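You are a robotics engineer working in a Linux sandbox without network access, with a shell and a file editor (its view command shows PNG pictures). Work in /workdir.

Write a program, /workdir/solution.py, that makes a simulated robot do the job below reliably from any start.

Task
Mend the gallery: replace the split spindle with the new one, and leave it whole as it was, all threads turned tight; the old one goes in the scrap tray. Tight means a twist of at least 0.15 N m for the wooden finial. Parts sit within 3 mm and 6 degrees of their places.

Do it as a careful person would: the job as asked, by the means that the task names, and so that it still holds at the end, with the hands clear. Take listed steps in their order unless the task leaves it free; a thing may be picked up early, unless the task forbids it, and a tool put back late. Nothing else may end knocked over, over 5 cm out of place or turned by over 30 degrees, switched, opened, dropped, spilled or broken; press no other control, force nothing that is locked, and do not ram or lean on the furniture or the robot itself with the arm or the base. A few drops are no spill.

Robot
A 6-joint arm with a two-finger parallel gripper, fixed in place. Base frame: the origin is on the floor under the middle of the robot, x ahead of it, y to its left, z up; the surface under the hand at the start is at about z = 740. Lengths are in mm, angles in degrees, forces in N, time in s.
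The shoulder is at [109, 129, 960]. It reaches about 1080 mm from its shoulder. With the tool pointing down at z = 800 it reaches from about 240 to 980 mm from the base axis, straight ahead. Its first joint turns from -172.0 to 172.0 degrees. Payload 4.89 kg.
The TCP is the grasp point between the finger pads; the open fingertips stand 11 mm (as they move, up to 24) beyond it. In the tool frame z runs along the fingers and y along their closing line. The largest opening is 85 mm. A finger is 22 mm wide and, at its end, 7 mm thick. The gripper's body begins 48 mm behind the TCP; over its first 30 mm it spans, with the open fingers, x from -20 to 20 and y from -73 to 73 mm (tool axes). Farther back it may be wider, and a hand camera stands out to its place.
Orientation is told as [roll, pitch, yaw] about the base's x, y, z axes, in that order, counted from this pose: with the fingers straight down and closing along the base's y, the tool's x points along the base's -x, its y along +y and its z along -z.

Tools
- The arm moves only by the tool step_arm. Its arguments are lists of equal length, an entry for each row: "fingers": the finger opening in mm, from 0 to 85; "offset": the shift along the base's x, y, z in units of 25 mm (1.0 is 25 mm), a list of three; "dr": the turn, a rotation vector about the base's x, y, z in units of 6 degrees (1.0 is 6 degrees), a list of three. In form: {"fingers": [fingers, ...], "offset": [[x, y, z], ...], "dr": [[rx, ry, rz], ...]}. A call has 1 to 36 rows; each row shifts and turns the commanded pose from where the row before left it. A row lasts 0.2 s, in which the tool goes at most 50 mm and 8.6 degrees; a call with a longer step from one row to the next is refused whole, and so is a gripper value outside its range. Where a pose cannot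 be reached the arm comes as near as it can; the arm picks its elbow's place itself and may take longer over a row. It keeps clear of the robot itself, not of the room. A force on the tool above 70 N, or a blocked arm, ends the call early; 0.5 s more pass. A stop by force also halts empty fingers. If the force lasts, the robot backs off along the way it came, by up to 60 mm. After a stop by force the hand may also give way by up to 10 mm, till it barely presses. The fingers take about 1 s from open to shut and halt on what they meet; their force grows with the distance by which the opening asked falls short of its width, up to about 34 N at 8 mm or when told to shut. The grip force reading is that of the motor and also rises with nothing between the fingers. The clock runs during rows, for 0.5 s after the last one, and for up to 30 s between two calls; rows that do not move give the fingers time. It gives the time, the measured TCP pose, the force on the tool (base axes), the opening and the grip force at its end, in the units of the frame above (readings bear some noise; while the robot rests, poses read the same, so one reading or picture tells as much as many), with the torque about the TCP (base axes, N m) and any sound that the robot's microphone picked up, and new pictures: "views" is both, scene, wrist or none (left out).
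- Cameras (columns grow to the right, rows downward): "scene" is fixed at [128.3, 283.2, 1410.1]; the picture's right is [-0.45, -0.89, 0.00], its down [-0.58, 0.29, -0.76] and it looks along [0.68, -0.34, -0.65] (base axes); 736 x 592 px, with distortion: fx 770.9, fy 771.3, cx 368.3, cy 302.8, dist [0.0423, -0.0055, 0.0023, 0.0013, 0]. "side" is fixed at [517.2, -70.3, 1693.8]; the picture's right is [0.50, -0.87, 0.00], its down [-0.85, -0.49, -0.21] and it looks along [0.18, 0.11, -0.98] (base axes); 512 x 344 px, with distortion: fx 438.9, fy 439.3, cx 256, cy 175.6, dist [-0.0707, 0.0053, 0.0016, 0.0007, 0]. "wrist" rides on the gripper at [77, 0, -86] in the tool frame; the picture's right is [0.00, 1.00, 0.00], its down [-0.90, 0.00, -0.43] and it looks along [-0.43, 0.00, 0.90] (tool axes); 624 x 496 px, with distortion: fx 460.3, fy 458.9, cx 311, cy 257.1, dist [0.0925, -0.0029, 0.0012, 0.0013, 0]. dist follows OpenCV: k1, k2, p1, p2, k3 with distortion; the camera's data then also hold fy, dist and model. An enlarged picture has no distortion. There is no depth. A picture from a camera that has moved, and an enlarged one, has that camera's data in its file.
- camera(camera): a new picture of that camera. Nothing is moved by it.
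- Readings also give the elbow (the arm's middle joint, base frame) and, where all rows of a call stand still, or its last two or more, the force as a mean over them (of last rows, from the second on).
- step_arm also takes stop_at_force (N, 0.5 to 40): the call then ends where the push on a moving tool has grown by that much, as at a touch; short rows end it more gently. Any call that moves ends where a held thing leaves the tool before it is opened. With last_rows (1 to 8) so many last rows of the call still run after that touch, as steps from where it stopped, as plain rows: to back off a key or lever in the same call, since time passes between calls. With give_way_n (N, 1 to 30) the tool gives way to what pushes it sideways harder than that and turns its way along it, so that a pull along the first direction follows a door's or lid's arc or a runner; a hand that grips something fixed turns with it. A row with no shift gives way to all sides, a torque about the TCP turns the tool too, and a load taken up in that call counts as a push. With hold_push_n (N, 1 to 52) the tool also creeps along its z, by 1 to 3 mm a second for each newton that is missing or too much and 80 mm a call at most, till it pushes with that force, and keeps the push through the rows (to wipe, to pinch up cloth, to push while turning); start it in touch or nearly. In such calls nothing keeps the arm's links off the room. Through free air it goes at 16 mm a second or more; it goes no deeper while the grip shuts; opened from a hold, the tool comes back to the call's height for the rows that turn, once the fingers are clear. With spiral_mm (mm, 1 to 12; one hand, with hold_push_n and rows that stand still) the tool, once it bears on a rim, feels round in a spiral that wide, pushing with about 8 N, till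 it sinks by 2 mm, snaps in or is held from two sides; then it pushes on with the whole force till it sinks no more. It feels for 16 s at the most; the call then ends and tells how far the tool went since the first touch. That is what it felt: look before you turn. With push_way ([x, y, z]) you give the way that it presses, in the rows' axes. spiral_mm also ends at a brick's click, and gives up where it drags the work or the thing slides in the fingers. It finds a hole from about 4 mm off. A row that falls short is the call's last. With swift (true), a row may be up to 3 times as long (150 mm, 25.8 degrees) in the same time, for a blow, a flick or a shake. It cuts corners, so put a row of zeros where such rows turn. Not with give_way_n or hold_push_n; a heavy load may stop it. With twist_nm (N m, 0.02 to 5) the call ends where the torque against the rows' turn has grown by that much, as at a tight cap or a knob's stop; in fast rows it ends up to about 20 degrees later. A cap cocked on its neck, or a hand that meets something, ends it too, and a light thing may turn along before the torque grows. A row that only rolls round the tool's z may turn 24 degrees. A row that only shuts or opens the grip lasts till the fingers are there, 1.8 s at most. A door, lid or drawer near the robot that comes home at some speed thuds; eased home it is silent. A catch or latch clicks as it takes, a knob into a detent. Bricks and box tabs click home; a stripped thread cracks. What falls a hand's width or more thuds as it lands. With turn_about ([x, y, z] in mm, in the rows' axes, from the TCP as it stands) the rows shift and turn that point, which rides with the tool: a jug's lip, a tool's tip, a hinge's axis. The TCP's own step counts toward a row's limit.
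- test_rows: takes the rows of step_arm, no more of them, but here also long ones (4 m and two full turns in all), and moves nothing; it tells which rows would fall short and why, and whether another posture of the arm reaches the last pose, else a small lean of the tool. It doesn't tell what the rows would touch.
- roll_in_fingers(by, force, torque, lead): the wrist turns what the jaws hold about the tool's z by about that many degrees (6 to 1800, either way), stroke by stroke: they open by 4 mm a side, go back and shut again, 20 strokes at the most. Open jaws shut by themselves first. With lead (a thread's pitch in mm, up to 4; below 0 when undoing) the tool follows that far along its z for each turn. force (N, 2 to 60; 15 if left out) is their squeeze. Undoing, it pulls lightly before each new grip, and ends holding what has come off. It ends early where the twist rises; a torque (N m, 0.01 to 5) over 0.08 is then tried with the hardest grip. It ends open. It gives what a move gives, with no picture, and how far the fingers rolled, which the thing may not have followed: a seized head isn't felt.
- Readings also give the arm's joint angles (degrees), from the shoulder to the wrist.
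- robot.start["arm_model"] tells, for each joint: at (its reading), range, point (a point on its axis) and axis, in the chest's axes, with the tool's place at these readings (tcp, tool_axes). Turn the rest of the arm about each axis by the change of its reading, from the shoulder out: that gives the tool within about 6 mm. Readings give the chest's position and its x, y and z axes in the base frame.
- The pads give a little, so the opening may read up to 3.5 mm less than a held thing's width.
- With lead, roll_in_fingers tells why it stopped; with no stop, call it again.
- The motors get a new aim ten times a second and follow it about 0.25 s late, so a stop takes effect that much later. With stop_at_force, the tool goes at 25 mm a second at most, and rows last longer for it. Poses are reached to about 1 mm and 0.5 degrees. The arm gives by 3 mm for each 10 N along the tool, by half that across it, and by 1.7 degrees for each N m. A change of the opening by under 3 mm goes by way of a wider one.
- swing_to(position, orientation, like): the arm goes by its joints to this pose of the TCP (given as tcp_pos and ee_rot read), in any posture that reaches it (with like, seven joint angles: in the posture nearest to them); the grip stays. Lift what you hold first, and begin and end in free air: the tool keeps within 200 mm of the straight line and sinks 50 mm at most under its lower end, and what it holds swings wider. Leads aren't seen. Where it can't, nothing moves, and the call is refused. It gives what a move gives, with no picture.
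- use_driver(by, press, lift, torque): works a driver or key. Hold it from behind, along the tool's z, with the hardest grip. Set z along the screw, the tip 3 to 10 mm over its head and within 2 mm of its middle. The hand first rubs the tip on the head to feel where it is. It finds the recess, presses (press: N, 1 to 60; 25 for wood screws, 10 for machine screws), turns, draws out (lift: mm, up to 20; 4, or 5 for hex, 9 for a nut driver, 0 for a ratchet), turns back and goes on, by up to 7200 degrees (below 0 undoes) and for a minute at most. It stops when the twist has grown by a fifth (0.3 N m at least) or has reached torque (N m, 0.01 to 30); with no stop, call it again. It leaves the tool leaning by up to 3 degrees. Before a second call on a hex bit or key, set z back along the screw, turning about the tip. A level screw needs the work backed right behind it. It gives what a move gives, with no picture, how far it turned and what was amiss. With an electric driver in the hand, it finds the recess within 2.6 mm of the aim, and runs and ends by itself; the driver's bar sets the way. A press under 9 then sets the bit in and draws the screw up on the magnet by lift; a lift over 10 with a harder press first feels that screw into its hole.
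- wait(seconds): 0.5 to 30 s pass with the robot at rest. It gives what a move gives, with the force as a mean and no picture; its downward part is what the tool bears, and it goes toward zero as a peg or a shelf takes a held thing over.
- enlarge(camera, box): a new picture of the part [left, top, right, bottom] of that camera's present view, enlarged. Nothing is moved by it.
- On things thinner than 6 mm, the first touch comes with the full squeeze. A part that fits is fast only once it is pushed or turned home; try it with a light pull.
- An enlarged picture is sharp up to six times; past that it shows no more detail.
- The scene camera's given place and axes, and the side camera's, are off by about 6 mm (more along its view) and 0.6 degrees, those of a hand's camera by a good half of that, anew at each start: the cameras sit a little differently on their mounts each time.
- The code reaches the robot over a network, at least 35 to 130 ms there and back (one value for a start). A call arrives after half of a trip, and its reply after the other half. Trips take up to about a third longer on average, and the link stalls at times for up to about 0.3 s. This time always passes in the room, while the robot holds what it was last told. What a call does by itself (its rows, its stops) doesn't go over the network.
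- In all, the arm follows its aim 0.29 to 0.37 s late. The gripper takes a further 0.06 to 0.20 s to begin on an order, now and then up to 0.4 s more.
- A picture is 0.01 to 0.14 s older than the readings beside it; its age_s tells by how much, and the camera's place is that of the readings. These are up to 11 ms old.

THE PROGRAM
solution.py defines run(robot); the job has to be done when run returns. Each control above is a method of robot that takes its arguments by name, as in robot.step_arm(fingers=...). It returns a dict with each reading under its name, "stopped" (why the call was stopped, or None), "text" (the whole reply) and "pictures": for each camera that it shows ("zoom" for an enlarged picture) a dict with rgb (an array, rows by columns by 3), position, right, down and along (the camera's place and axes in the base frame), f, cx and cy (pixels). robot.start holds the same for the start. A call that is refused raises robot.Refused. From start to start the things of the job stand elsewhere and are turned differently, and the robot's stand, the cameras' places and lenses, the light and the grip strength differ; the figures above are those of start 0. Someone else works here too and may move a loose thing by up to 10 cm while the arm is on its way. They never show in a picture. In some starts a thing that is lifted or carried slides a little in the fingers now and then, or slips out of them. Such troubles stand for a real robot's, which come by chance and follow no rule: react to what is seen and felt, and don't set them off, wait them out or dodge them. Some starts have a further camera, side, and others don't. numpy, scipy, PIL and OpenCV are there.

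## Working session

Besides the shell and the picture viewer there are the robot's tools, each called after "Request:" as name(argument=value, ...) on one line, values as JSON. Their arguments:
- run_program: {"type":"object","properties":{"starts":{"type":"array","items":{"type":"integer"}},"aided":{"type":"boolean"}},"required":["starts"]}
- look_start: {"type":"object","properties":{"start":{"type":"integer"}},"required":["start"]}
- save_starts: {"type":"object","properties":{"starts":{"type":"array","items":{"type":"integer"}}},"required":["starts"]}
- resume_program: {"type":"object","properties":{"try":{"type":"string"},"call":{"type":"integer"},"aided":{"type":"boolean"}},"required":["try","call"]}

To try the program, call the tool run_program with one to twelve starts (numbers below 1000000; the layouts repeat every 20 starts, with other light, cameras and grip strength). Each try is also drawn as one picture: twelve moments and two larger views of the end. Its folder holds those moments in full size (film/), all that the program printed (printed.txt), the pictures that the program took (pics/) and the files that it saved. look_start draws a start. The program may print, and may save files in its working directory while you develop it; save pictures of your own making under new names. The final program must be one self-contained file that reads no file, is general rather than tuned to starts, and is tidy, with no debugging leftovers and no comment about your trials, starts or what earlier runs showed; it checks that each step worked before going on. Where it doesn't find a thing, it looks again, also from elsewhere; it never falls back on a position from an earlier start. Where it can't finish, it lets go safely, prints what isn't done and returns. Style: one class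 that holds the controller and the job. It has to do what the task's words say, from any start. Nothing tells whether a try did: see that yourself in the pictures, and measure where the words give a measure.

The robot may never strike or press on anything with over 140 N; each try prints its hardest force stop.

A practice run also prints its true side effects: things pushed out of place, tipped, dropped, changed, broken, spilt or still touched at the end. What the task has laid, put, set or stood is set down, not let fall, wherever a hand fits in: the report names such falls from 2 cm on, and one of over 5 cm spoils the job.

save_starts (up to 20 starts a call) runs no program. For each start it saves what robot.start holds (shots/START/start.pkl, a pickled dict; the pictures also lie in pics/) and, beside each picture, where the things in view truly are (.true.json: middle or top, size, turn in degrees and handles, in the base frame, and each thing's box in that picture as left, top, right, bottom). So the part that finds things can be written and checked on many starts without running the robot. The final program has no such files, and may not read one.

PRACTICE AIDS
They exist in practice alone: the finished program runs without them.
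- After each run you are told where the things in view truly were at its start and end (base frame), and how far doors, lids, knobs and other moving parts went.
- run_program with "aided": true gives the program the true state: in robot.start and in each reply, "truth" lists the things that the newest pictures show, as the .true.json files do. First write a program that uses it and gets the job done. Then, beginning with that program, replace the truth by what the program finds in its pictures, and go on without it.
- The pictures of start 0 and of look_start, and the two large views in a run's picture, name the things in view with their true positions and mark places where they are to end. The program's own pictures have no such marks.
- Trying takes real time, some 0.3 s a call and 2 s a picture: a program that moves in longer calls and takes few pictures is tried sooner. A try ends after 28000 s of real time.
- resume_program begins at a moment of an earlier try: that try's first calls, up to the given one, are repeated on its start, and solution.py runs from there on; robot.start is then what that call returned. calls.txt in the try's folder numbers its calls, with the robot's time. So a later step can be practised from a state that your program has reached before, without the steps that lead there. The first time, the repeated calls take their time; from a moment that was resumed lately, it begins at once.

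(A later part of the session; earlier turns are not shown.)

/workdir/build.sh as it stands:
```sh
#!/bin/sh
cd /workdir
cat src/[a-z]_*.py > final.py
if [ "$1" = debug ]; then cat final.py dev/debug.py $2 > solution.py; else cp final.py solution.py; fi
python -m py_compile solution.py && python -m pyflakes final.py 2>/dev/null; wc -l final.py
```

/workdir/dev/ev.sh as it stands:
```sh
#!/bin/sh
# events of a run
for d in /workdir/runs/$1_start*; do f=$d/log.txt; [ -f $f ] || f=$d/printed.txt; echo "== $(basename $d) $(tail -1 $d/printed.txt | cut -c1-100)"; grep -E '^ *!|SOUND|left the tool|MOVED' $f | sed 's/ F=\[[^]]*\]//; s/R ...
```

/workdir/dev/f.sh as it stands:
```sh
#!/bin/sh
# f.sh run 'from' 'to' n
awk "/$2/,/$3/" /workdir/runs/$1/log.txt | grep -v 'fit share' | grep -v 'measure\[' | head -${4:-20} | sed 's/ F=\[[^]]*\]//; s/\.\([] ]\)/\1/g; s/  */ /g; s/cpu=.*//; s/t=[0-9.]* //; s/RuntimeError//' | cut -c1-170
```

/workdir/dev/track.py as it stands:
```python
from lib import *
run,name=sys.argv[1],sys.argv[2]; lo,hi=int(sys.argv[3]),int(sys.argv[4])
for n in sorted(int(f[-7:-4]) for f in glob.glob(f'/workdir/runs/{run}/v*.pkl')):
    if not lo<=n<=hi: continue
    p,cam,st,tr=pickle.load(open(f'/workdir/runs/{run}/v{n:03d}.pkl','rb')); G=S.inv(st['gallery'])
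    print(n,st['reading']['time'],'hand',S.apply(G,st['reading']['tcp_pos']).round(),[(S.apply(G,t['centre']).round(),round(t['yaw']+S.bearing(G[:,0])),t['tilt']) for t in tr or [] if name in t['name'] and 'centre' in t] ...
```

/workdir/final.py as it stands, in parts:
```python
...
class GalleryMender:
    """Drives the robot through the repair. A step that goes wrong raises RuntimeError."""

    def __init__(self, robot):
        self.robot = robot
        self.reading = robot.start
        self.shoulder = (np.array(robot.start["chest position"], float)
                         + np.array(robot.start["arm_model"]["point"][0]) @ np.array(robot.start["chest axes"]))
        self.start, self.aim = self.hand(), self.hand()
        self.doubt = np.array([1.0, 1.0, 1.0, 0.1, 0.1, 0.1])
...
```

```bash
cd /workdir; dev/ev.sh 021; grep -h -B1 'strong_roll' runs/021_start30[01]/log.txt | cut -c1-260; cat runs/021_start300/printed.txt
```

```text
== 021_start300 The gallery is mended.
== 021_start301 The gallery is mended.
 !pick['right finial', '', ''] t=604.3 call=348 hand=[ 170.6 -159.5   75. ] y90.2 t0.1 o=36.5 ('the right finial has been moved')
!screw_on['right finial'] t=604.3 call=348 hand=[ 170.6 -159.5   75. ] y90.2 t0.1 o=36.5 ('the right finial has been moved')
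== 021_start302 The gallery is mended.
== 021_start303 The gallery is mended.
== 021_start306 The gallery is mended.
== 021_start307 The gallery is mended.
== 021_start308 The gallery is mended.
      STOP step_arm stopped in row 1: the held thing left the tool; the commanded pose is now the measured one
!park['right finial'] t=270.6 call=147 hand=[ 110.  -137.6   69.1] y90.1 t0.1 o=0.0 ('the right finial slipped from the fingers')
== 021_start309 The gallery is mended.
!park['hand rail'] t=299.5 call=163 hand=[183.2 -80.  164.2] y0.1 t0.2 o=0.2 ('the hand rail slipped from the fingers')
== 021_start312 The gallery is mended.
== 021_start316 The gallery is mended.
== 021_start317 The gallery is mended.
== 021_start318 The gallery is mended.
      STOP roll_in_fingers the twist at the wrist rose to the torque asked for
 strong_roll[] t=598.5 call=323 hand=[-109.3    0.9  145.1] y27.2 t0.2 o=34.7 F=[ 0.1 -0.   0.1] r=the twist at the wrist rose to the torque asked for  cpu=0.0
--
      STOP roll_in_fingers the twist at the wrist rose to the torque asked for
 strong_roll[] t=735.2 call=388 hand=[110.4   0.3 145.5] y7.6 t0.1 o=34.8 F=[ 0.2  0.1 -0. ] r=the twist at the wrist rose to the torque asked for  cpu=0.0
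--
      STOP roll_in_fingers the twist at the wrist rose to the torque asked for
 strong_roll[] t=581.8 call=327 hand=[-109.9   -0.7  144.6] y99.1 t0.1 o=34.6 F=[0.  0.  0.1] r=the twist at the wrist rose to the torque asked for  cpu=0.0
--
      STOP roll_in_fingers the twist at the wrist rose to the torque asked for
 strong_roll[] t=731.6 call=411 hand=[110.    0.4 145.5] y84.0 t0.1 o=35.3 F=[ 0.   0.  -0.1] r=the twist at the wrist rose to the torque asked for  cpu=0.0
The gallery is mended.
```

View /workdir/runs/021_start318/film.png

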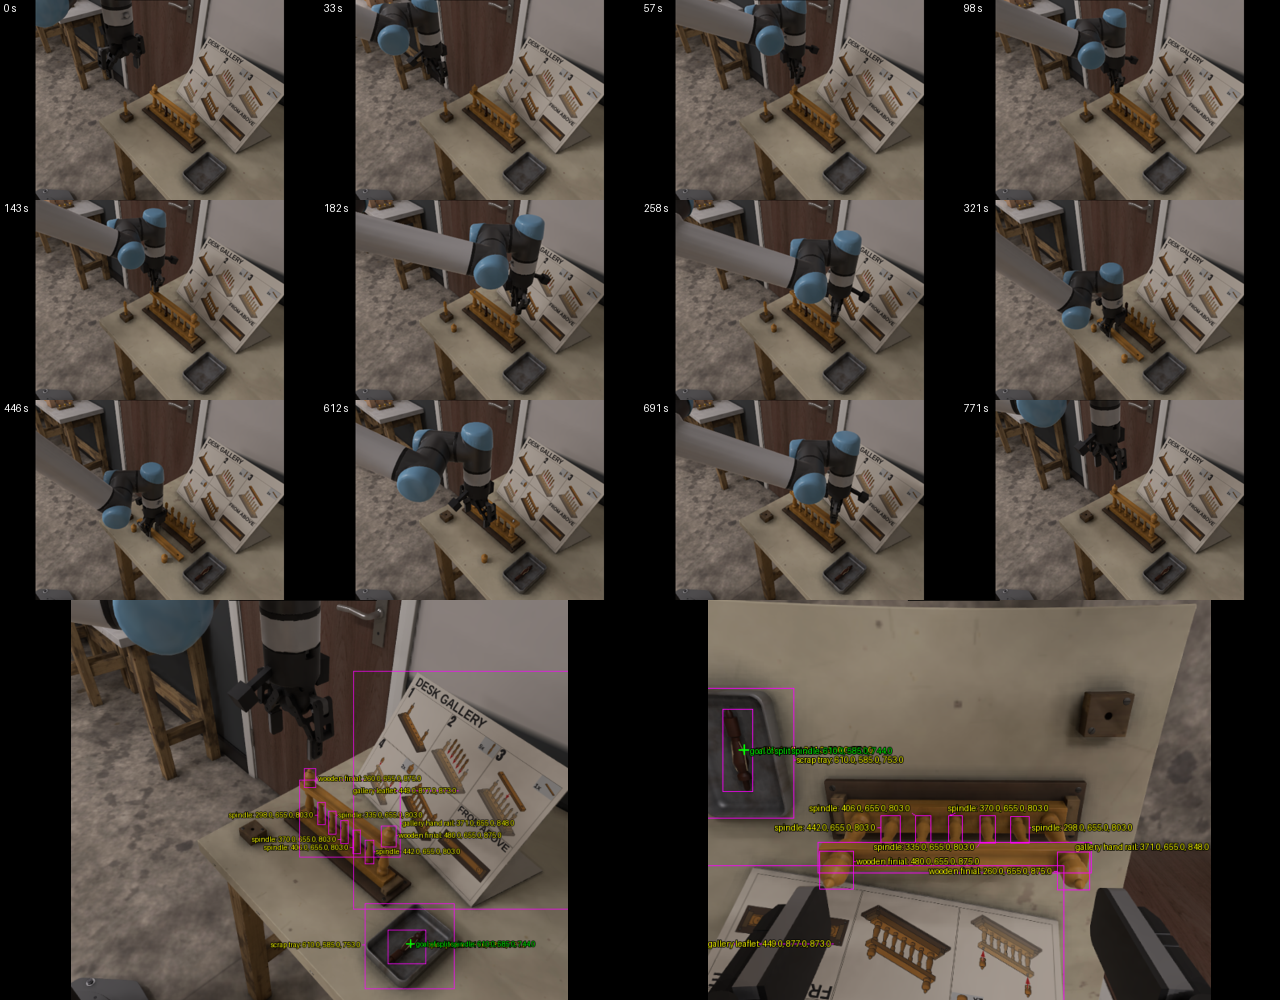

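```bash
cd /workdir; dev/f.sh 021_start318 'locate..new spindle' 'put_home' 400 | grep -E "new spindle|touch|press|let_go|check_grip|held truth" | tail -22; for d in runs/021_*; do grep -h "pick\['new" $d/log.txt | cut -c1-170; done
```

```text
 pick['new spindle', '', ''] t=401.7 call=217 hand=[-160.  -119.4  113.3] y89.8 t0.1 o=13.0 F=[ 0.6  0.3 -0.7] r= pose=[-160.  -119.5   25.8] y89.8 t0.1 held cpu=0.1
 pick['new spindle', '', ''] t=392.8 call=220 hand=[-159.3 -118.8  112.9] y89.9 t0.1 o=12.9 F=[-0.6  0.1 -0.2] r= pose=[-159.3 -119.6   25.8] y89.9 t0.1 held cpu=0.1
 pick['new spindle', '', ''] t=368.1 call=213 hand=[-159.9 -121.5  112.4] y89.9 t0.1 o=13.0 F=[-0.9 -0.1 -0.2] r= pose=[-159.9 -121.    24.9] y89.9 t0.1 held cpu=0.1
 pick['new spindle', '', ''] t=386.4 call=217 hand=[-161.1 -118.3  112.7] y90.1 t0.1 o=12.8 F=[0.2 0.  1.2] r= pose=[-161.  -118.9   25.7] y90.1 t0.1 held cpu=0.1
 pick['new spindle', '', ''] t=388.4 call=220 hand=[-159.2 -118.3  112.2] y90.1 t0.1 o=12.7 F=[-0.3 -0.1  1. ] r= pose=[-159.  -119.6   25.3] y90.1 t0.1 held cpu=0.1
 pick['new spindle', '', ''] t=381.1 call=216 hand=[-160.9 -119.9  111.6] y90.1 t0.1 o=12.8 F=[-0.1 -0.7 -0.4] r= pose=[-160.8 -119.1   26.1] y90.1 t0.1 held cpu=0.1
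 pick['new spindle', '', ''] t=417.2 call=245 hand=[-161.2 -119.3  111.9] y89.9 t0.1 o=12.7 F=[0.2 0.2 0.6] r= pose=[-161.3 -119.5   25.1] y89.9 t0.1 held cpu=0.1
 pick['new spindle', '', ''] t=415.3 call=242 hand=[-158.9 -119.9  111. ] y90.0 t0.1 o=12.8 F=[0.1 0.1 0.1] r= pose=[-158.8 -119.4   24.4] y90.0 t0.1 held cpu=0.1
 pick['new spindle', '', ''] t=383.2 call=217 hand=[-158.9 -120.9  112.1] y90.1 t0.1 o=13.2 F=[ 0.2 -0.2  0.1] r= pose=[-158.7 -119.4   24.7] y90.1 t0.1 held cpu=0.1
 pick['new spindle', '', ''] t=379.9 call=217 hand=[-159.7 -118.6  113.1] y90.0 t0.3 o=12.6 F=[ 0.1  0.  -0.1] r= pose=[-160.2 -119.2   26.6] y90.0 t0.3 held cpu=0.1
 pick['new spindle', '', ''] t=378.5 call=215 hand=[-159.  -120.2  113.2] y89.7 t0.1 o=12.9 F=[-0.2 -0.6  0.4] r= pose=[-159.1 -120.    26.6] y89.7 t0.1 held cpu=0.1
 pick['new spindle', '', ''] t=403.2 call=218 hand=[-158.7 -121.5  112.2] y90.1 t0.1 o=13.0 F=[0.3 1.  0.6] r= pose=[-158.7 -120.7   25.9] y90.1 t0.1 held cpu=0.1bash: dev/f.sh: Permission denied
```

```bash
cd /workdir; grep -A32 "pick\['new" runs/021_start318/log.txt | sed 's/\.\([] ]\)/\1/g; s/  */ /g; s/cpu=.*//' | cut -c1-190; cd dev; python track.py 021_start318 spindle 218 300 | grep -o '^[0-9]* \|array(\[-3[3-9][^)]*), -\?[0-9]*, [0-9]*' | tr '\n' ' '
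```

```text
 pick['new spindle', '', ''] t=403.2 call=218 hand=[-158.7 -121.5 112.2] y90.1 t0.1 o=13.0 F=[0.3 1 0.6] r= pose=[-158.7 -120.7 25.9] y90.1 t0.1 held 
 held truth spindle [-0 0.5 -0.3] 0 0
 fit share=0.84 moved=[-0.2 0.7 -0.9] turn=[ 0.7 -0 -0 ]
 check_grip[] t=403.2 call=219 hand=[-158.7 -121.5 112.2] y90.1 t0.1 o=13.0 F=[0.3 1 0.6] r= pose=[-158.7 -120.7 25.9] y90.1 t0.1 held 
 held truth spindle [0.3 0.1 0 ] 0 0
 fit share=1.00 moved=[-0 0.4 0.3] turn=[ 0.2 -0 0 ]
 check_grip[] t=408.8 call=223 hand=[-35.3 -1.7 139.9] y90.1 t0.1 o=13.0 F=[ 0.4 -0.1 0.4] r= pose=[-35.1 -0.9 53.6] y90.1 t0.1 held 
 touch[33.0, 5] t=413.5 call=225 hand=[-35.9 -1.7 102.6] y90.1 t0.4 o=13.0 F=[-1.3 2.6 0.2] r=True 
 let_go[] t=418.7 call=228 hand=[-34.2 -4.5 144.3] y90.1 t0.3 o=26.4 F=[0.7 0.5 0.1] r= 
 fit share=0.97 moved=[ 0.1 -1.2 -0.1] turn=[0 0 0]
 check_home['new spindle'] t=424.2 call=233 hand=[ 3.7 -99.5 151 ] y89.8 t44.7 o=84.7 F=[-1.3 -0.5 -0.9] r= pose=[-36 0 17] y0.0 t0.0 placed 
put_home['new spindle'] t=424.2 call=233 hand=[ 3.7 -99.5 151 ] y89.8 t44.7 o=84.7 F=[-1.3 -0.5 -0.9] r= 
 find_tray[] t=427.6 call=236 hand=[239.2 -67.5 188.5] y90.2 t0.2 o=84.7 F=[-0.5 -0.3 -1 ] r=True [240.1 -70.3 0 ] y-0.0 t0.0 
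 fit share=1.00 moved=[-0.2 -0.2 0.1] turn=[-1 0.4 -0.1]
 fit share=1.00 moved=[ 0.1 -0.3 1.2] turn=[-0.9 0.1 0 ]
 fit share=1.00 moved=[-0.1 -0.6 1.2] turn=[-0.9 0.1 0.1]
 fit share=1.00 moved=[-0.1 0.1 -0 ] turn=[ 0 0 -0]
 hole -72.0 -0.02
 hole -36.0 -0.03
 hole 0.0 -0.01
 hole 36.0 0.00
 hole 72.0 0.01
 hole -72.0 -0.07
 hole -36.0 -0.08
 hole 0.0 -0.05
 hole 36.0 0.00
 hole 72.0 0.00
 hole -72.0 -0.02
 hole -36.0 -0.02
 hole 0.0 -0.02
 hole 36.0 0.01
 hole 72.0 0.01
 measure['hand rail', '', ''] t=435.3 call=243 hand=[ 21.8 -156.8 199.5] y89.8 t0.0 o=84.7 F=[-1.4 0.3 0.4] r=True pose=[ 19.9 -90.5 0.3] y0.0 t0.0 loose 
219  223  array([-35.,  -1., 100.]), -25, 0 231  array([-35.,   0.,  63.]), -25, 0 233  array([-35.,   0.,  63.]), -25, 0 236  array([-35.,   0.,  63.]), -25, 0 239  array([-35.,   0.,  63.]), -25, 0 241  array([-35.,   0.,  63.]), -25, 0 243  array([-35.,   0.,  63.]), -25, 0 247  array([-35.,   0.,  63.]), -25, 0 250  array([-35.,   0.,  63.]), -25, 0 253  array([-35.,   0.,  63.]), -25, 0 256  array([-35.,   0.,  63.]), -25, 0 264  array([-35.,   0.,  63.]), -25, 0 266  array([-35.,   0.,  63.]), -25, 0 269  array([-35.,   0.,  63.]), -25, 0 272  array([-35.,   0.,  63.]), -25, 0 274  array([-35.,   0.,  63.]), -25, 0 276  array([-35.,   0.,  63.]), -25, 0 280  array([-35.,   0.,  63.]), -25, 0 285  array([-35.,   0.,  63.]), -25, 0 
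```

```bash
cd /workdir; chmod +x dev/*.sh; cp -r src dev/src_021; ./build.sh debug dev/inject.py
```

```text
1458 final.py
```

Request:
run_program(starts=[401,402,403,409,412,416,417,400], aided=true)

```text
start 401: the program ran to its end; ended at 764 s after 507 calls; force stops 0; side effects: none; picture: runs/022_start401/film.png
truly, at the start (base frame, mm): spindle middle [198.0, 655.0, 803.0], turned 0.0 degrees; spindle middle [110.0, 535.0, 794.0], turned 0.0 degrees; spindle middle [270.0, 655.0, 803.0], turned 0.0 degrees; spindle middle [306.0, 655.0, 803.0], turned 0.0 degrees; spindle middle [342.0, 655.0, 803.0], turned 0.0 degrees; gallery hand rail middle [270.0, 655.0, 848.0], turned 0.0 degrees; wooden finial middle [160.0, 655.0, 875.0], turned 0.0 degrees; wooden finial middle [380.0, 655.0, 875.0], turned 0.0 degrees; split spindle middle [234.0, 655.0, 803.0], turned 0.0 degrees; scrap tray top [420.0, 569.0, 744.0], turned -86.0 degrees; scrap tray middle [420.0, 569.0, 753.0], turned -86.0 degrees
truly, at the end (base frame, mm): spindle middle [198.0, 655.0, 803.0], turned 0.0 degrees; spindle middle [110.0, 535.0, 794.0], turned 0.0 degrees; spindle middle [270.0, 655.0, 803.0], turned 0.0 degrees; spindle middle [306.0, 655.0, 803.0], turned 0.0 degrees; spindle middle [342.0, 655.0, 803.0], turned 0.0 degrees; gallery hand rail middle [270.0, 655.0, 848.0], turned 0.0 degrees; wooden finial middle [171.0, 495.0, 760.0], turned -59.0 degrees; wooden finial middle [454.0, 550.0, 759.0], turned 164.0 degrees; split spindle middle [234.0, 655.0, 803.0], turned 0.0 degrees; scrap tray top [407.0, 575.0, 749.0], turned -94.0 degrees; scrap tray middle [407.0, 574.0, 758.0], turned -94.0 degrees; gallery leaflet middle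 [437.0, 867.0, 873.0], turned -14.0 degrees
Not done: take off the right finial; take off the hand rail; take out the split spindle; set the new spindle in; put the hand rail back; screw on the left finial; screw on the right finial; have the split spindle in the tray

start 402: the program ran to its end; ended at 209 s after 139 calls; force stops 0; side effects: none; picture: runs/022_start402/film.png
truly, at the start (base frame, mm): spindle middle [298.0, 605.0, 803.0], turned 0.0 degrees; spindle middle [210.0, 485.0, 794.0], turned 0.0 degrees; spindle middle [370.0, 605.0, 803.0], turned 0.0 degrees; spindle middle [406.0, 605.0, 803.0], turned 0.0 degrees; spindle middle [442.0, 605.0, 803.0], turned 0.0 degrees; gallery hand rail middle [370.0, 605.0, 848.0], turned 0.0 degrees; wooden finial middle [260.0, 605.0, 875.0], turned 0.0 degrees; wooden finial middle [480.0, 605.0, 875.0], turned 0.0 degrees; split spindle middle [334.0, 605.0, 803.0], turned 0.0 degrees; scrap tray top [291.0, 471.0, 744.0], turned 5.0 degrees; scrap tray middle [291.0, 471.0, 753.0], turned 5.0 degrees
truly, at the end (base frame, mm): spindle middle [299.0, 605.0, 803.0], turned -23.0 degrees; spindle middle [210.0, 485.0, 794.0], turned 0.0 degrees; spindle middle [370.0, 605.0, 803.0], turned 0.0 degrees; spindle middle [406.0, 605.0, 803.0], turned 0.0 degrees; spindle middle [442.0, 605.0, 803.0], turned 0.0 degrees; gallery hand rail middle [370.0, 605.0, 848.0], turned 0.0 degrees; wooden finial middle [258.0, 551.0, 753.0], turned -69.0 degrees; wooden finial middle [480.0, 605.0, 875.0], turned 0.0 degrees; split spindle middle [334.0, 605.0, 803.0], turned 0.0 degrees; scrap tray top [291.0, 471.0, 744.0], turned 5.0 degrees; scrap tray middle [291.0, 471.0, 753.0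], turned 5.0 degrees
Not done: take off the left finial; take off the right finial; take off the hand rail; take out the split spindle; set the new spindle in; put the hand rail back; screw on the left finial; screw on the right finial; have the split spindle in the tray

start 403: the program ran to its end; ended at 1224 s after 740 calls; force stops 0; side effects: none; picture: runs/022_start403/film.png
truly, at the start (base frame, mm): spindle middle [639.0, 76.0, 803.0], turned -45.0 degrees; spindle middle [491.0, 53.0, 794.0], turned -45.0 degrees; spindle middle [689.0, 25.0, 803.0], turned -45.0 degrees; spindle middle [715.0, -1.0, 803.0], turned -45.0 degrees; spindle middle [740.0, -26.0, 803.0], turned -45.0 degrees; gallery hand rail middle [689.0, 25.0, 848.0], turned -45.0 degrees; wooden finial middle [612.0, 103.0, 875.0], turned -45.0 degrees; wooden finial middle [767.0, -53.0, 875.0], turned -45.0 degrees; split spindle middle [664.0, 50.0, 803.0], turned -45.0 degrees; scrap tray top [827.0, -129.0, 744.0], turned 129.0 degrees; scrap tray middle [827.0, -129.0, 753.0], turned 129.0 degrees; gallery leaflet middle [898.0, 103.0, 873.0], turned -40.0 degrees
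truly, at the end (base frame, mm): spindle middle [639.0, 76.0, 803.0], turned -45.0 degrees; spindle middle [664.0, 50.0, 803.0], turned -15.0 degrees; spindle middle [689.0, 25.0, 803.0], turned -45.0 degrees; spindle middle [715.0, -1.0, 803.0], turned -45.0 degrees; spindle middle [740.0, -26.0, 803.0], turned -45.0 degrees; gallery hand rail middle [689.0, 25.0, 848.0], turned -45.0 degrees; wooden finial middle [612.0, 103.0, 875.0], turned 82.0 degrees; wooden finial middle [767.0, -53.0, 875.0], turned 51.0 degrees; split spindle middle [825.0, -128.0, 751.0], turned -50.0 degrees; scrap tray top [827.0, -129.0, 744.0], turned 129.0 degrees; scrap tray middle [827.0, -129.0, 753.0], turned 129.0 degrees; gallery leaflet middle [898.0, 103.0, 873.0], turned -40.0 degrees
The gallery is mended.

start 409: the program ran to its end; ended at 1645 s after 964 calls; force stops 2, the hardest at 70 N; side effects: none; picture: runs/022_start409/film.png
truly, at the start (base frame, mm): spindle middle [348.0, 605.0, 803.0], turned 0.0 degrees; spindle middle [260.0, 485.0, 794.0], turned 0.0 degrees; spindle middle [420.0, 605.0, 803.0], turned 0.0 degrees; spindle middle [456.0, 605.0, 803.0], turned 0.0 degrees; spindle middle [492.0, 605.0, 803.0], turned 0.0 degrees; gallery hand rail middle [420.0, 605.0, 848.0], turned 0.0 degrees; wooden finial middle [310.0, 605.0, 875.0], turned 0.0 degrees; wooden finial middle [530.0, 605.0, 875.0], turned 0.0 degrees; split spindle middle [384.0, 605.0, 803.0], turned 0.0 degrees; scrap tray top [422.0, 487.0, 744.0], turned 100.0 degrees
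truly, at the end (base frame, mm): 
Not done: take off the hand rail; take out the split spindle; set the new spindle in; put the hand rail back; screw on the left finial; screw on the right finial; have the split spindle in the tray

start 412: the program ran to its end; ended at 820 s after 481 calls; force stops 0; side effects: none; picture: runs/022_start412/film.png
truly, at the start (base frame, mm): spindle middle [505.0, -348.0, 803.0], turned -90.0 degrees; spindle middle [385.0, -260.0, 794.0], turned -90.0 degrees; spindle middle [505.0, -420.0, 803.0], turned -90.0 degrees; spindle middle [505.0, -456.0, 803.0], turned -90.0 degrees; spindle middle [505.0, -492.0, 803.0], turned -90.0 degrees; gallery hand rail middle [505.0, -420.0, 848.0], turned -90.0 degrees; wooden finial middle [505.0, -310.0, 875.0], turned -90.0 degrees; wooden finial middle [505.0, -530.0, 875.0], turned -90.0 degrees; split spindle middle [505.0, -384.0, 803.0], turned -90.0 degrees; scrap tray top [393.0, -477.0, 744.0], turned -14.0 degrees; scrap tray middle [393.0, -477.0, 753.0], turned -14.0 degrees
truly, at the end (base frame, mm): spindle middle [505.0, -348.0, 803.0], turned -90.0 degrees; spindle middle [505.0, -384.0, 803.0], turned 76.0 degrees; spindle middle [505.0, -420.0, 803.0], turned -90.0 degrees; spindle middle [505.0, -456.0, 803.0], turned -90.0 degrees; spindle middle [505.0, -492.0, 803.0], turned -90.0 degrees; gallery hand rail middle [427.0, -385.0, 870.0], turned -100.0 degrees; wooden finial middle [374.0, -341.0, 760.0], turned 41.0 degrees; wooden finial middle [374.0, -599.0, 760.0], turned 96.0 degrees; split spindle middle [390.0, -475.0, 751.0], turned -16.0 degrees; scrap tray top [392.0, -476.0, 744.0], turned -14.0 degrees; scrap tray middle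 [392.0, -476.0, 753.0], turned -14.0 degrees; gallery leaflet middle [726.0, -543.0, 873.0], turned -94.0 degrees
Not done: put the hand rail back; screw on the left finial; screw on the right finial; have the split spindle in the tray

start 416: the program ran to its end; ended at 1180 s after 724 calls; force stops 0; side effects: none; picture: runs/022_start416/film.png
truly, at the start (base frame, mm): spindle middle [605.0, -198.0, 803.0], turned -90.0 degrees; spindle middle [485.0, -110.0, 794.0], turned -90.0 degrees; spindle middle [605.0, -270.0, 803.0], turned -90.0 degrees; spindle middle [605.0, -306.0, 803.0], turned -90.0 degrees; spindle middle [605.0, -342.0, 803.0], turned -90.0 degrees; gallery hand rail middle [605.0, -270.0, 848.0], turned -90.0 degrees; wooden finial middle [605.0, -160.0, 875.0], turned -90.0 degrees; wooden finial middle [605.0, -380.0, 875.0], turned -90.0 degrees; split spindle middle [605.0, -234.0, 803.0], turned -90.0 degrees; scrap tray top [509.0, -409.0, 744.0], turned 3.0 degrees; scrap tray middle [509.0, -409.0, 753.0], turned 3.0 degrees
truly, at the end (base frame, mm): spindle middle [605.0, -198.0, 803.0], turned -90.0 degrees; spindle middle [605.0, -234.0, 803.0], turned 15.0 degrees; spindle middle [605.0, -270.0, 803.0], turned -91.0 degrees; spindle middle [605.0, -306.0, 803.0], turned -90.0 degrees; spindle middle [605.0, -342.0, 803.0], turned -90.0 degrees; gallery hand rail middle [605.0, -269.0, 848.0], turned -90.0 degrees; wooden finial middle [605.0, -160.0, 875.0], turned 110.0 degrees; wooden finial middle [605.0, -380.0, 875.0], turned -92.0 degrees; split spindle middle [509.0, -409.0, 751.0], turned 2.0 degrees; scrap tray top [509.0, -409.0, 744.0], turned 3.0 degrees; scrap tray middle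 [509.0, -409.0, 753.0], turned 3.0 degrees; gallery leaflet middle [838.0, -395.0, 873.0], turned -97.0 degrees
The gallery is mended.

start 417: the program ran to its end; ended at 1343 s after 881 calls; force stops 0; side effects: none; picture: runs/022_start417/film.png
truly, at the start (base frame, mm): spindle middle [248.0, 605.0, 803.0], turned 0.0 degrees; spindle middle [160.0, 485.0, 794.0], turned 0.0 degrees; spindle middle [320.0, 605.0, 803.0], turned 0.0 degrees; spindle middle [356.0, 605.0, 803.0], turned 0.0 degrees; spindle middle [392.0, 605.0, 803.0], turned 0.0 degrees; gallery hand rail middle [320.0, 605.0, 848.0], turned 0.0 degrees; wooden finial middle [210.0, 605.0, 875.0], turned 0.0 degrees; wooden finial middle [430.0, 605.0, 875.0], turned 0.0 degrees; split spindle middle [284.0, 605.0, 803.0], turned 0.0 degrees; scrap tray top [288.0, 448.0, 744.0], turned -83.0 degrees; scrap tray middle [288.0, 448.0, 753.0], turned -83.0 degrees
truly, at the end (base frame, mm): spindle middle [248.0, 605.0, 803.0], turned 0.0 degrees; spindle middle [284.0, 605.0, 803.0], turned -75.0 degrees; spindle middle [320.0, 605.0, 803.0], turned 0.0 degrees; spindle middle [356.0, 605.0, 803.0], turned 0.0 degrees; spindle middle [392.0, 605.0, 803.0], turned 0.0 degrees; gallery hand rail middle [321.0, 605.0, 848.0], turned 0.0 degrees; wooden finial middle [210.0, 605.0, 875.0], turned 136.0 degrees; wooden finial middle [430.0, 605.0, 875.0], turned -148.0 degrees; split spindle middle [294.0, 439.0, 751.0], turned 80.0 degrees; scrap tray top [293.0, 449.0, 744.0], turned -85.0 degrees; scrap tray middle [293.0, 449.0, 753.0], turned -85.0 degrees
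The gallery is mended.

start 400: the program ran to its end; ended at 1454 s after 910 calls; force stops 0; side effects: none; picture: runs/022_start400/film.png
truly, at the start (base frame, mm): spindle middle [639.0, 146.0, 803.0], turned -45.0 degrees; spindle middle [491.0, 124.0, 794.0], turned -45.0 degrees; spindle middle [689.0, 95.0, 803.0], turned -45.0 degrees; spindle middle [715.0, 70.0, 803.0], turned -45.0 degrees; spindle middle [740.0, 45.0, 803.0], turned -45.0 degrees; gallery hand rail middle [689.0, 95.0, 848.0], turned -45.0 degrees; wooden finial middle [612.0, 173.0, 875.0], turned -45.0 degrees; wooden finial middle [767.0, 18.0, 875.0], turned -45.0 degrees; split spindle middle [664.0, 121.0, 803.0], turned -45.0 degrees; scrap tray top [810.0, -124.0, 744.0], turned -45.0 degrees; scrap tray middle [810.0, -124.0, 753.0], turned -45.0 degrees
truly, at the end (base frame, mm): spindle middle [638.0, 146.0, 803.0], turned -45.0 degrees; spindle middle [664.0, 121.0, 803.0], turned -62.0 degrees; spindle middle [689.0, 95.0, 803.0], turned -45.0 degrees; spindle middle [715.0, 70.0, 803.0], turned -45.0 degrees; spindle middle [740.0, 45.0, 803.0], turned -45.0 degrees; gallery hand rail middle [689.0, 95.0, 848.0], turned -45.0 degrees; wooden finial middle [612.0, 173.0, 875.0], turned -59.0 degrees; wooden finial middle [767.0, 18.0, 875.0], turned 124.0 degrees; split spindle middle [816.0, -131.0, 751.0], turned 119.0 degrees; scrap tray top [810.0, -124.0, 744.0], turned -45.0 degrees; scrap tray middle [810.0, -124.0, 753.0], turned -45.0 degrees; gallery leaflet middle [908.0, 177.0, 873.0], turned -61.0 degrees
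The gallery is mended.
```

```bash
cd /workdir; for s in 401 402 412; do echo "== $s"; grep -E 'LANDED|FAILED|^[a-zA-Z][a-z ]*: |draw_out' runs/022_start$s/log.txt | grep -v slipped | sed 's/ F=\[[^]]*\]//; s/\.\([] ]\)/\1/g; s/  */ /g; s/cpu=.*//; s/t=[0-9.]* //; s/RuntimeError//' | cut -c1-190 | uniq | tail -24; done
```

```text
== 401
LANDED left finial calls 91-98 truth ['[-137 -75 12] tilt90 yaw-39', '[110 0 135] tilt0 yaw0'] found loose mid [-137 -75 13] t87
LANDED right finial calls 231-238 truth ['[ -99 -160 20] tilt0 yaw-59', '[205 -81 16] tilt90 yaw-174'] found loose mid [204 -80 16] t90
take off the right finial: there is no place to set the right finial down
STEP take off the right finial FAILED
Empty the hand: there is no place to set the right finial down
STEP Empty the hand FAILED
Not done: take off the right finial; take off the hand rail; take out the split spindle; set the new spindle in; put the hand rail back; screw on the left finial; screw on the right finial; 
== 402
LANDED left finial calls 90-100 truth ['[-112 -54 13] tilt108 yaw-69', '[110 0 135] tilt0 yaw0'] found loose mid [-112 -54 14] t105
 !draw_out['left finial'] call=100 hand=[-113.1 -122.5 200.3] y89.9 t0.1 o=85.3 ('there is no room to take the left finial')
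take off the left finial: there is no room to take the left finial
 !draw_out['left finial'] call=111 hand=[-110.1 -125.9 198.3] y89.9 t0.1 o=85.3 ('there is no room to take the left finial')
take off the left finial: there is no room to take the left finial
 !draw_out['left finial'] call=123 hand=[-113 -124.3 199 ] y89.9 t0.1 o=85.3 ('there is no room to take the left finial')
take off the left finial: there is no room to take the left finial
 !draw_out['left finial'] call=135 hand=[-110.3 -123.3 201 ] y89.9 t0.3 o=85.3 ('there is no room to take the left finial')
take off the left finial: there is no room to take the left finial
STEP take off the left finial FAILED
Not done: take off the left finial; take off the right finial; take off the hand rail; take out the split spindle; set the new spindle in; put the hand rail back; screw on the left finial; s
== 412
LANDED left finial calls 89-99 truth ['[-106 -34 30] tilt0 yaw143', '[110 0 136] tilt0 yaw0'] found loose mid [-105 -34 30] t0
LANDED right finial calls 202-209 truth ['[ -80 -129 21] tilt0 yaw132', '[110 0 142] tilt0 yaw-174'] found loose mid [110 0 142] t0
LANDED hand rail calls 240-247 truth ['[ 0 0 109] tilt0 yaw0'] found loose mid [ 0 0 108] t0
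LANDED split spindle calls 283-293 truth ['[ 58 -104 12] tilt91 yaw47'] found loose mid [ 59 -105 12] t90
LANDED new spindle calls 346-356 truth ['[ -81 -112 8] tilt91 yaw109', '[ 57 -112 14] tilt0 yaw76', '[123 221 134] tilt0 yaw-4'] found loose mid [ -80 -113 7] t91
LANDED hand rail calls 435-445 truth ['[225 -90 8] tilt180 yaw-15'] found loose mid [226 -91 8] t180
put the hand rail back: there is no place to set the hand rail down
STEP put the hand rail back FAILED
Empty the hand: there is no place to set the hand rail down
STEP Empty the hand FAILED
Not done: put the hand rail back; screw on the left finial; screw on the right finial; have the split spindle in the tray
```

```bash
cd /workdir; grep -E 'LANDED|FAILED|^[a-zA-Z][a-z ]*: |draw_out|STOP' runs/022_start409/log.txt | grep -v -e slipped -e 'STOP.*torque' -e 'STOP.*it sank' -e 'draw_out' | sed 's/ F=\[[^]]*\]//; s/\.\([] ]\)/\1/g; s/  */ /g; s/cpu=.*//; s/t=[0-9.]* //; s/RuntimeError//' | cut -c1-190 | uniq | head -40
```

```text
LANDED left finial calls 89-120 truth ['[-98 -7 135] tilt0 yaw168', '[110 0 135] tilt0 yaw0'] found lost mid [-76 -19 164] t0
take off the left finial: the left finial is not to be seen
LANDED left finial calls 125-132 truth ['[-98 -7 135] tilt0 yaw168', '[110 0 135] tilt0 yaw0'] found loose mid [-98 -7 136] t0
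LANDED right finial calls 212-222 truth ['[ 121 -131 20] tilt0 yaw47', '[115 -64 12] tilt90 yaw164'] found loose mid [114 -64 12] t89
LANDED hand rail calls 311-321 truth [] found loose mid [ 19 -54 7] t180
take off the hand rail: the hand rail can't be taken the right way
 STOP step_arm stopped in row 8: the force on the tool passed its limit at 70 N (the readings are from after the stop); the commanded pose is now the measured one
 STOP step_arm stopped in row 9: the force on the tool passed its limit at 70 N (the readings are from after the stop); the commanded pose is now the measured one
take off the hand rail: the hand rail can't be taken the right way
STEP take off the hand rail FAILED
Not done: take off the hand rail; take out the split spindle; set the new spindle in; put the hand rail back; screw on the left finial; screw on the right finial; have the split spindle in t
```

```bash
cd /workdir; F() { grep -v -e 'fit share' -e 'measure\[' -e 'hole ' | sed 's/\.\([] ]\)/\1/g; s/  */ /g; s/cpu=.*//; s/t=[0-9.]* //; s/RuntimeError//' | cut -c1-${1:-175}; }; awk '/LANDED right finial/,/END/' runs/022_start401/log.txt | F | head -32; echo; awk '/LANDED hand rail calls 435/,/END/' runs/022_start412/log.txt | F | head -20
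```

```text
LANDED right finial calls 231-238 truth ['[ -99 -160 20] tilt0 yaw-59', '[205 -81 16] tilt90 yaw-174'] found loose mid [204 -80 16] t90
pick['right finial', '', ''] call=246 hand=[204.4 -79.7 54.7] y96.0 t0.2 o=25.1 F=[ 1.1 0.4 -2.5] r= pose=[ 206.5 -100.2 41.5] y-57.4 t90.2 held 
 held truth wooden finial [-0.8 1.5 -0.9] 90 90
check_grip[] call=247 hand=[204.4 -79.7 54.7] y96.0 t0.2 o=25.1 F=[ 1.1 0.4 -2.5] r= pose=[ 206.5 -100.2 41.5] y-57.4 t90.2 held 
 held truth wooden finial [-1.3 1.7 -0.3] 90 90
 check_grip[] call=251 hand=[ 259.8 -130.5 63.1] y-44.8 t0.1 o=25.1 F=[ 0.6 -0.2 -1.4] r= pose=[ 245.2 -116 49.8] y-89.8 t89.9 held 
 touch[55, 3] call=253 hand=[ 260.4 -129.8 29.4] y-44.8 t0.1 o=25.1 F=[-0.1 0.1 0 ] r=True 
 let_go[] call=255 hand=[ 260.1 -130 74.5] y-44.8 t0.1 o=36.6 F=[-0.2 0.6 -0.5] r= 
park['right finial'] call=255 hand=[ 260.1 -130 74.5] y-44.8 t0.1 o=36.6 F=[-0.2 0.6 -0.5] r= 
find_tray[] call=260 hand=[297.9 -89.4 190.4] y89.9 t0.2 o=85.1 F=[-0.5 -0.5 0 ] r=True [298.8 -87.8 0 ] y135.2 t0.0 
locate['right finial', ''] call=267 hand=[ 260.8 -201.2 199.3] y90.0 t0.1 o=85.1 F=[ 1.2 0.8 -0.9] r= pose=[ 246.8 -113.5 15.8] y-2.0 t89.5 loose 
pick['right finial', '', ''] call=275 hand=[ 267.3 -133.2 54.7] y-45.1 t44.4 o=26.0 F=[ 0.2 0 -2.3] r= pose=[ 246.8 -112.7 39.4] y-51.8 t89.4 held 
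 held truth wooden finial [-0.6 1.8 -0.7] 90 89
check_grip[] call=276 hand=[ 267.3 -133.2 54.7] y-45.1 t44.4 o=26.0 F=[ 0.2 0 -2.3] r= pose=[ 246.8 -112.7 39.4] y-51.8 t89.4 held 
 held truth wooden finial [ 0.4 1.6 -1.4] 1 0
 check_grip[] call=279 hand=[ 109.7 -154 68.7] y90.5 t44.9 o=26.0 F=[-0.6 0 -2.4] r= pose=[ 109.7 -139.1 39.6] y90.3 t0.2 held 
 touch[55, 3] call=281 hand=[ 109.6 -153.7 55.3] y90.6 t45.2 o=26.0 F=[-0.9 0 0.7] r=True 
 held truth wooden finial [ 0.2 1.1 -0.5] 1 0
 check_grip[] call=285 hand=[ 70.2 -155.2 67.2] y90.3 t44.9 o=26.0 F=[ 0.8 -0.2 -2 ] r= pose=[ 70.2 -140.3 38.1] y90.2 t0.1 held 
 touch[55, 3] call=287 hand=[ 69.9 -154.1 55 ] y90.6 t45.3 o=26.0 F=[-0.4 -0.2 0.8] r=True 
 held truth wooden finial [ 0.6 1.4 -0.8] 1 0
 check_grip[] call=291 hand=[ 149.4 -154.7 69.1] y89.8 t45.1 o=26.0 F=[ 0.4 -0.3 -1.1] r= pose=[ 149.5 -139.7 40 ] y89.8 t0.1 held 
 touch[55, 3] call=293 hand=[ 149.8 -155.4 55.1] y89.9 t45.3 o=26.0 F=[0.5 0.1 0.8] r=True 
 held truth wooden finial [-0.3 1.8 -0.7] 1 0
 check_grip[] call=297 hand=[ 188.8 -144.8 68.7] y90.0 t44.9 o=26.0 F=[-0.5 -0.5 -2.4] r= pose=[ 188.8 -129.9 39.6] y89.9 t0.1 held 
 touch[55, 3] call=299 hand=[ 189.6 -144.5 55.1] y90.2 t45.2 o=26.0 F=[ 0.5 0.3 -0.6] r=True 
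!park['right finial'] call=300 hand=[ 189.4 -143.3 78.6] y89.9 t44.9 o=26.0 F=[-0.9 0.2 -2.6] ('there is no place to set the right finial down')
take off the right finial: there is no place to set the right finial down
 held truth wooden finial [-0.1 1.8 -0.9] 1 0
 check_grip[] call=304 hand=[ 109.8 -155.3 65.7] y89.9 t44.9 o=26.0 F=[-0.1 1 -3.1] r= pose=[ 109.8 -140.4 36.6] y89.9 t0.1 held 
 touch[55, 3] call=306 hand=[ 110 -155 55.3] y90.0 t45.1 o=26.0 F=[-0.5 -0.2 1.1] r=True 
 held truth wooden finial [ 0.1 1.9 -0.7] 1 0

LANDED hand rail calls 435-445 truth ['[225 -90 8] tilt180 yaw-15'] found loose mid [226 -91 8] t180
 pick['hand rail', '', ''] call=453 hand=[234.5 -91.7 50.2] y-15.0 t45.0 o=25.8 F=[ 0.2 0.7 -0.6] r= pose=[225.8 -89.4 39.7] y-15.0 t180.0 held 
 held truth gallery hand rail [ 2 -0.5 -2.4] 180 180
 check_grip[] call=454 hand=[234.5 -91.7 50.2] y-15.0 t45.0 o=25.8 F=[ 0.2 0.7 -0.6] r= pose=[225.8 -89.4 39.7] y-15.0 t180.0 held 
 held truth gallery hand rail [ 2.2 0.3 -3.5] 91 90
 check_grip[] call=457 hand=[-14.2 -83.4 178.4] y169.9 t44.9 o=25.8 F=[ 0 0.6 -1 ] r= pose=[-25.8 -81.5 168.4] y173.9 t91.0 held 
 touch[55, 3] call=459 hand=[-11.6 -82 140.5] y169.9 t46.0 o=25.8 F=[-0.5 -0.6 -0.1] r=True 
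 let_go[] call=461 hand=[-13.2 -83.4 184.5] y169.9 t45.9 o=39.2 F=[0.2 0 0.1] r= 
 park['hand rail'] call=461 hand=[-13.2 -83.4 184.5] y169.9 t45.9 o=39.2 F=[0.2 0 0.1] r= 
 find_tray[] call=464 hand=[ 56.1 -163.7 189.9] y90.2 t0.2 o=85.3 F=[ 0.8 -0.1 0 ] r=True [ 57.1 -114.1 0 ] y-104.2 t0.0 
 locate['hand rail', ''] call=464 hand=[ 56.1 -163.7 189.9] y90.2 t0.2 o=85.3 F=[ 0.8 -0.1 0 ] r= pose=[-23.4 -80.1 130.7] y-43.9 t89.9 loose 
 pick['hand rail', '', ''] call=473 hand=[-47.1 -75.4 165.7] y-10.2 t44.8 o=26.1 F=[-0.4 -0.9 0.6] r= pose=[-23.5 -79.5 155.4] y-45.4 t89.8 held 
 held truth gallery hand rail [-2.8 -0.3 3 ] 90 90
 check_grip[] call=474 hand=[-47.1 -75.4 165.7] y-10.2 t44.8 o=26.1 F=[-0.4 -0.9 0.6] r= pose=[-29.3 -78.6 161.7] y172.5 t93.1 held 
 !park['hand rail'] call=474 hand=[-47.1 -75.4 165.7] y-10.2 t44.8 o=26.1 F=[-0.4 -0.9 0.6] ('there is no place to set the hand rail down')
!put_home['hand rail'] call=474 hand=[-47.1 -75.4 165.7] y-10.2 t44.8 o=26.1 F=[-0.4 -0.9 0.6] ('there is no place to set the hand rail down')
put the hand rail back: there is no place to set the hand rail down
 !park['hand rail'] call=475 hand=[-47.3 -74.9 205 ] y-10.2 t44.8 o=26.1 F=[ 0.1 0.7 -0.1] ('there is no place to set the hand rail down')
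!put_home['hand rail'] call=475 hand=[-47.3 -74.9 205 ] y-10.2 t44.8 o=26.1 F=[ 0.1 0.7 -0.1] ('there is no place to set the hand rail down')
put the hand rail back: there is no place to set the hand rail down
```

```bash
cd /workdir; F() { grep -v -e 'fit share' -e 'measure\[' -e 'hole ' | sed 's/\.\([] ]\)/\1/g; s/  */ /g; s/cpu=.*//; s/t=[0-9.]* //; s/RuntimeError//' | cut -c1-${1:-175}; }; awk '/LANDED hand rail/,/END/' runs/022_start409/log.txt | F | grep -v -e make_room -e find_tray | head -40; grep -B3 -A3 '70 N' runs/022_start409/log.txt | F
```

```text
LANDED hand rail calls 311-321 truth [] found loose mid [ 19 -54 7] t180
 touch[np.float64(27.5), 2] call=325 hand=[ 16.9 -40.6 35.2] y-89.8 t25.3 o=0.0 F=[0.6 0.2 0.1] r=True 
 draw_out['hand rail'] call=328 hand=[ 16.5 -57.1 79.6] y-89.8 t25.3 o=0.0 F=[-1.3 -0.2 0.4] r= 
locate['hand rail', ''] call=338 hand=[ 18.8 -120.7 202.8] y89.8 t0.2 o=85.3 F=[-0.3 -0.7 0.3] r= pose=[ 18.6 -70 13.9] y0.2 t180.0 loose 
 touch[np.float64(27.5), 2] call=342 hand=[117.9 -96.1 29.3] y164.9 t0.3 o=0.0 F=[0.3 0.4 0.6] r=False 
 draw_out['hand rail'] call=344 hand=[ 96.6 -91.5 71.5] y164.9 t0.3 o=0.0 F=[-0.5 -0.1 0.5] r= 
locate['hand rail', ''] call=354 hand=[ 18.8 -142 201.7] y89.9 t0.1 o=84.9 F=[-0.5 -0.8 0 ] r= pose=[ 18.1 -68.1 14.2] y1.5 t180.0 loose 
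 touch[np.float64(27.5), 2] call=358 hand=[161.2 -67.8 29.5] y180.0 t0.2 o=0.1 F=[-0.3 -0.2 -1.1] r=False 
 draw_out['hand rail'] call=360 hand=[127.5 -67.6 71 ] y179.8 t0.0 o=0.1 F=[ 0 0.5 -0.6] r= 
locate['hand rail', ''] call=370 hand=[ 18.2 -141.5 199.1] y90.1 t0.1 o=85.3 F=[-0.7 0.2 -0.3] r= pose=[-17.9 -67.5 14.5] y0.5 t180.0 loose 
 locate['new spindle', ''] call=376 hand=[-160.8 -190.8 199.7] y90.0 t0.1 o=85.3 F=[-1 -1.2 -0.1] r= pose=[-160 -119.7 7.3] y90.0 t0.0 loose 
 pick['new spindle', '', ''] call=384 hand=[-160.5 -119.8 112.7] y90.0 t0.1 o=12.8 F=[-0.2 0.3 0 ] r= pose=[-160.6 -119.6 25.1] y90.0 t0.1 held 
 held truth spindle [-0.5 0.1 1 ] 55 55
 check_grip[] call=388 hand=[ -65.4 -170 93.1] y0.3 t54.9 o=12.8 F=[ 0 0 -0.3] r= pose=[-137 -169.9 42.6] y0.3 t54.9 held 
 touch[55, 3] call=390 hand=[ -66.6 -172.3 51 ] y0.3 t54.9 o=12.8 F=[-0.2 0 0.7] r=True 
 let_go[] call=392 hand=[ -65.9 -171.3 94.9] y0.4 t54.9 o=26.5 F=[-0.4 0.3 -0.1] r= 
 park['new spindle', ''] call=392 hand=[ -65.9 -171.3 94.9] y0.4 t54.9 o=26.5 F=[-0.4 0.3 -0.1] r= 
locate['hand rail', ''] call=452 hand=[ -31.7 -138.6 199.2] y89.8 t0.1 o=85.2 F=[ 0 -0.4 -1.1] r= pose=[-18 -67.7 14.7] y0.5 t180.0 loose 
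 touch[np.float64(27.5), 2] call=456 hand=[-117.1 -95.5 31 ] y15.2 t0.4 o=0.1 F=[ 0 -0.1 0.7] r=False 
 draw_out['hand rail'] call=458 hand=[-101.4 -91 70.5] y15.2 t0.4 o=0.1 F=[ 0.9 -0.2 -0.6] r= 
locate['hand rail', ''] call=468 hand=[ -14.9 -138 201.6] y89.8 t0.2 o=85.2 F=[-0.3 0.1 0.3] r= pose=[-16.7 -65.7 12.4] y-0.3 t180.0 loose 
 touch[np.float64(27.500000000000007), 2] call=472 hand=[-159 -64.7 29.7] y0.1 t0.1 o=0.1 F=[0.5 0.5 0.2] r=False 
 draw_out['hand rail'] call=474 hand=[-130 -64.4 68.4] y0.1 t0.0 o=0.1 F=[ 0.1 -0.3 0.2] r= 
locate['hand rail', ''] call=484 hand=[ -17.8 -134.6 200.8] y90.0 t0.0 o=85.1 F=[0.6 0.5 0 ] r= pose=[ 10.7 -66 13.6] y0.1 t180.0 loose 
 touch[np.float64(27.500000000000004), 2] call=488 hand=[153.3 -65.4 29.5] y179.9 t0.3 o=0.3 F=[-0.5 -0.3 0.1] r=False 
 draw_out['hand rail'] call=490 hand=[131.3 -65.3 69.4] y179.9 t0.3 o=0.3 F=[-0.8 0.2 -0.2] r= 
locate['hand rail', ''] call=500 hand=[ 9.5 -137.7 197.1] y90.1 t0.3 o=85.3 F=[-0.3 -0.8 0 ] r= pose=[-10.7 -65.9 14 ] y-0.1 t180.0 loose 
 touch[np.float64(27.500000000000004), 2] call=504 hand=[131.5 -66.4 27.9] y179.9 t0.1 o=0.1 F=[ 0 -0.3 -0.2] r=False 
 draw_out['hand rail'] call=506 hand=[129 -65.8 70.5] y-179.9 t0.1 o=0.1 F=[-0.1 0.2 0.3] r= 
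take off the hand rail: the hand rail can't be taken the right way
locate['hand rail', ''] call=548 hand=[ -11.4 -136 201.7] y90.2 t0.0 o=84.5 F=[-0.6 -0.2 0.3] r= pose=[-14.1 -67.3 11.7] y-0.1 t160.5 loose 
 touch[np.float64(31.92021398281404), 2] call=552 hand=[-157.8 -64.7 29.3] y0.1 t0.0 o=0.1 F=[0.2 0.2 0 ] r=False 
 draw_out['hand rail'] call=554 hand=[-135.2 -65.7 67.7] y0.1 t0.1 o=0.1 F=[ 0 -0.5 -0.7] r= 
locate['hand rail', ''] call=564 hand=[ -12.5 -136.3 201.6] y89.9 t0.3 o=84.9 F=[ 0.7 -0.5 -0.1] r= pose=[ 6.4 -66.2 14.2] y0.0 t180.0 loose 
 touch[np.float64(27.5), 2] call=568 hand=[148.9 -66.9 29.5] y179.9 t0.1 o=0.1 F=[-0.5 -0.4 -0.2] r=False 
 draw_out['hand rail'] call=570 hand=[129.7 -65.2 68.2] y179.9 t0.2 o=0.1 F=[-0.8 0.1 -0.1] r= 
locate['hand rail', ''] call=580 hand=[ 7.7 -136 200 ] y90.1 t0.1 o=85.1 F=[ 0.8 0 -0.4] r= pose=[-13.8 -65.4 13.8] y-0.1 t180.0 loose 
 touch[np.float64(27.5), 2] call=584 hand=[-156.7 -64.9 30 ] y0.1 t0.1 o=0.1 F=[-0.2 0.3 0.6] r=False 
 draw_out['hand rail'] call=586 hand=[-132.3 -67.1 70.7] y0.1 t0.1 o=0.1 F=[ 0.2 0.1 -0.6] r= 
locate['hand rail', ''] call=596 hand=[ -14.5 -133.4 200.1] y89.9 t0.1 o=84.9 F=[-1.1 -0.1 -0.1] r= pose=[-13.7 -64.7 -1.7] y0.1 t4.4 loose 
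locate['hand rail', ''] call=925 hand=[ 13.6 -134.7 198.4] y89.9 t0.1 o=85.1 F=[-0.3 0.2 -0.2] r= pose=[ 13.3 -62.2 14.5] y0.2 t179.8 loose 
 STOP step_arm stopped in row 8: the force on the tool passed its limit at 70 N (the readings are from after the stop); the commanded pose is now the measured one
 touch[np.float64(27.96316386147494), 2] call=929 hand=[-129.6 -64.9 42.2] y0.3 t0.4 o=0.1 F=[-0.1 0 0.5] r=True 
 draw_out['hand rail'] call=932 hand=[-84.8 -63.4 85.7] y0.3 t0.4 o=0.1 F=[0.5 1.2 0.2] r= 
make_room['hand rail'] call=932 hand=[-84.8 -63.4 85.7] y0.3 t0.4 o=0.1 F=[0.5 1.2 0.2] r= 
--
locate['hand rail', ''] call=952 hand=[ 15.9 -132.7 204.1] y89.8 t0.3 o=85.0 F=[0.2 0.1 0.5] r= pose=[ 13.1 -63.7 11.7] y0.1 t159.9 loose 
 STOP step_arm stopped in row 9: the force on the tool passed its limit at 70 N (the readings are from after the stop); the commanded pose is now the measured one
 touch[np.float64(31.58562565382373), 2] call=956 hand=[-129.6 -64.3 44.5] y0.3 t1.1 o=0.0 F=[ 0.2 -0.7 0.6] r=True 
 draw_out['hand rail'] call=959 hand=[-118.3 -62.5 87.1] y0.5 t0.3 o=0.0 F=[0.1 0.6 0.9] r= 
make_room['hand rail'] call=959 hand=[-118.3 -62.5 87.1] y0.5 t0.3 o=0.0 F=[0.1 0.6 0.9] r= 
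```

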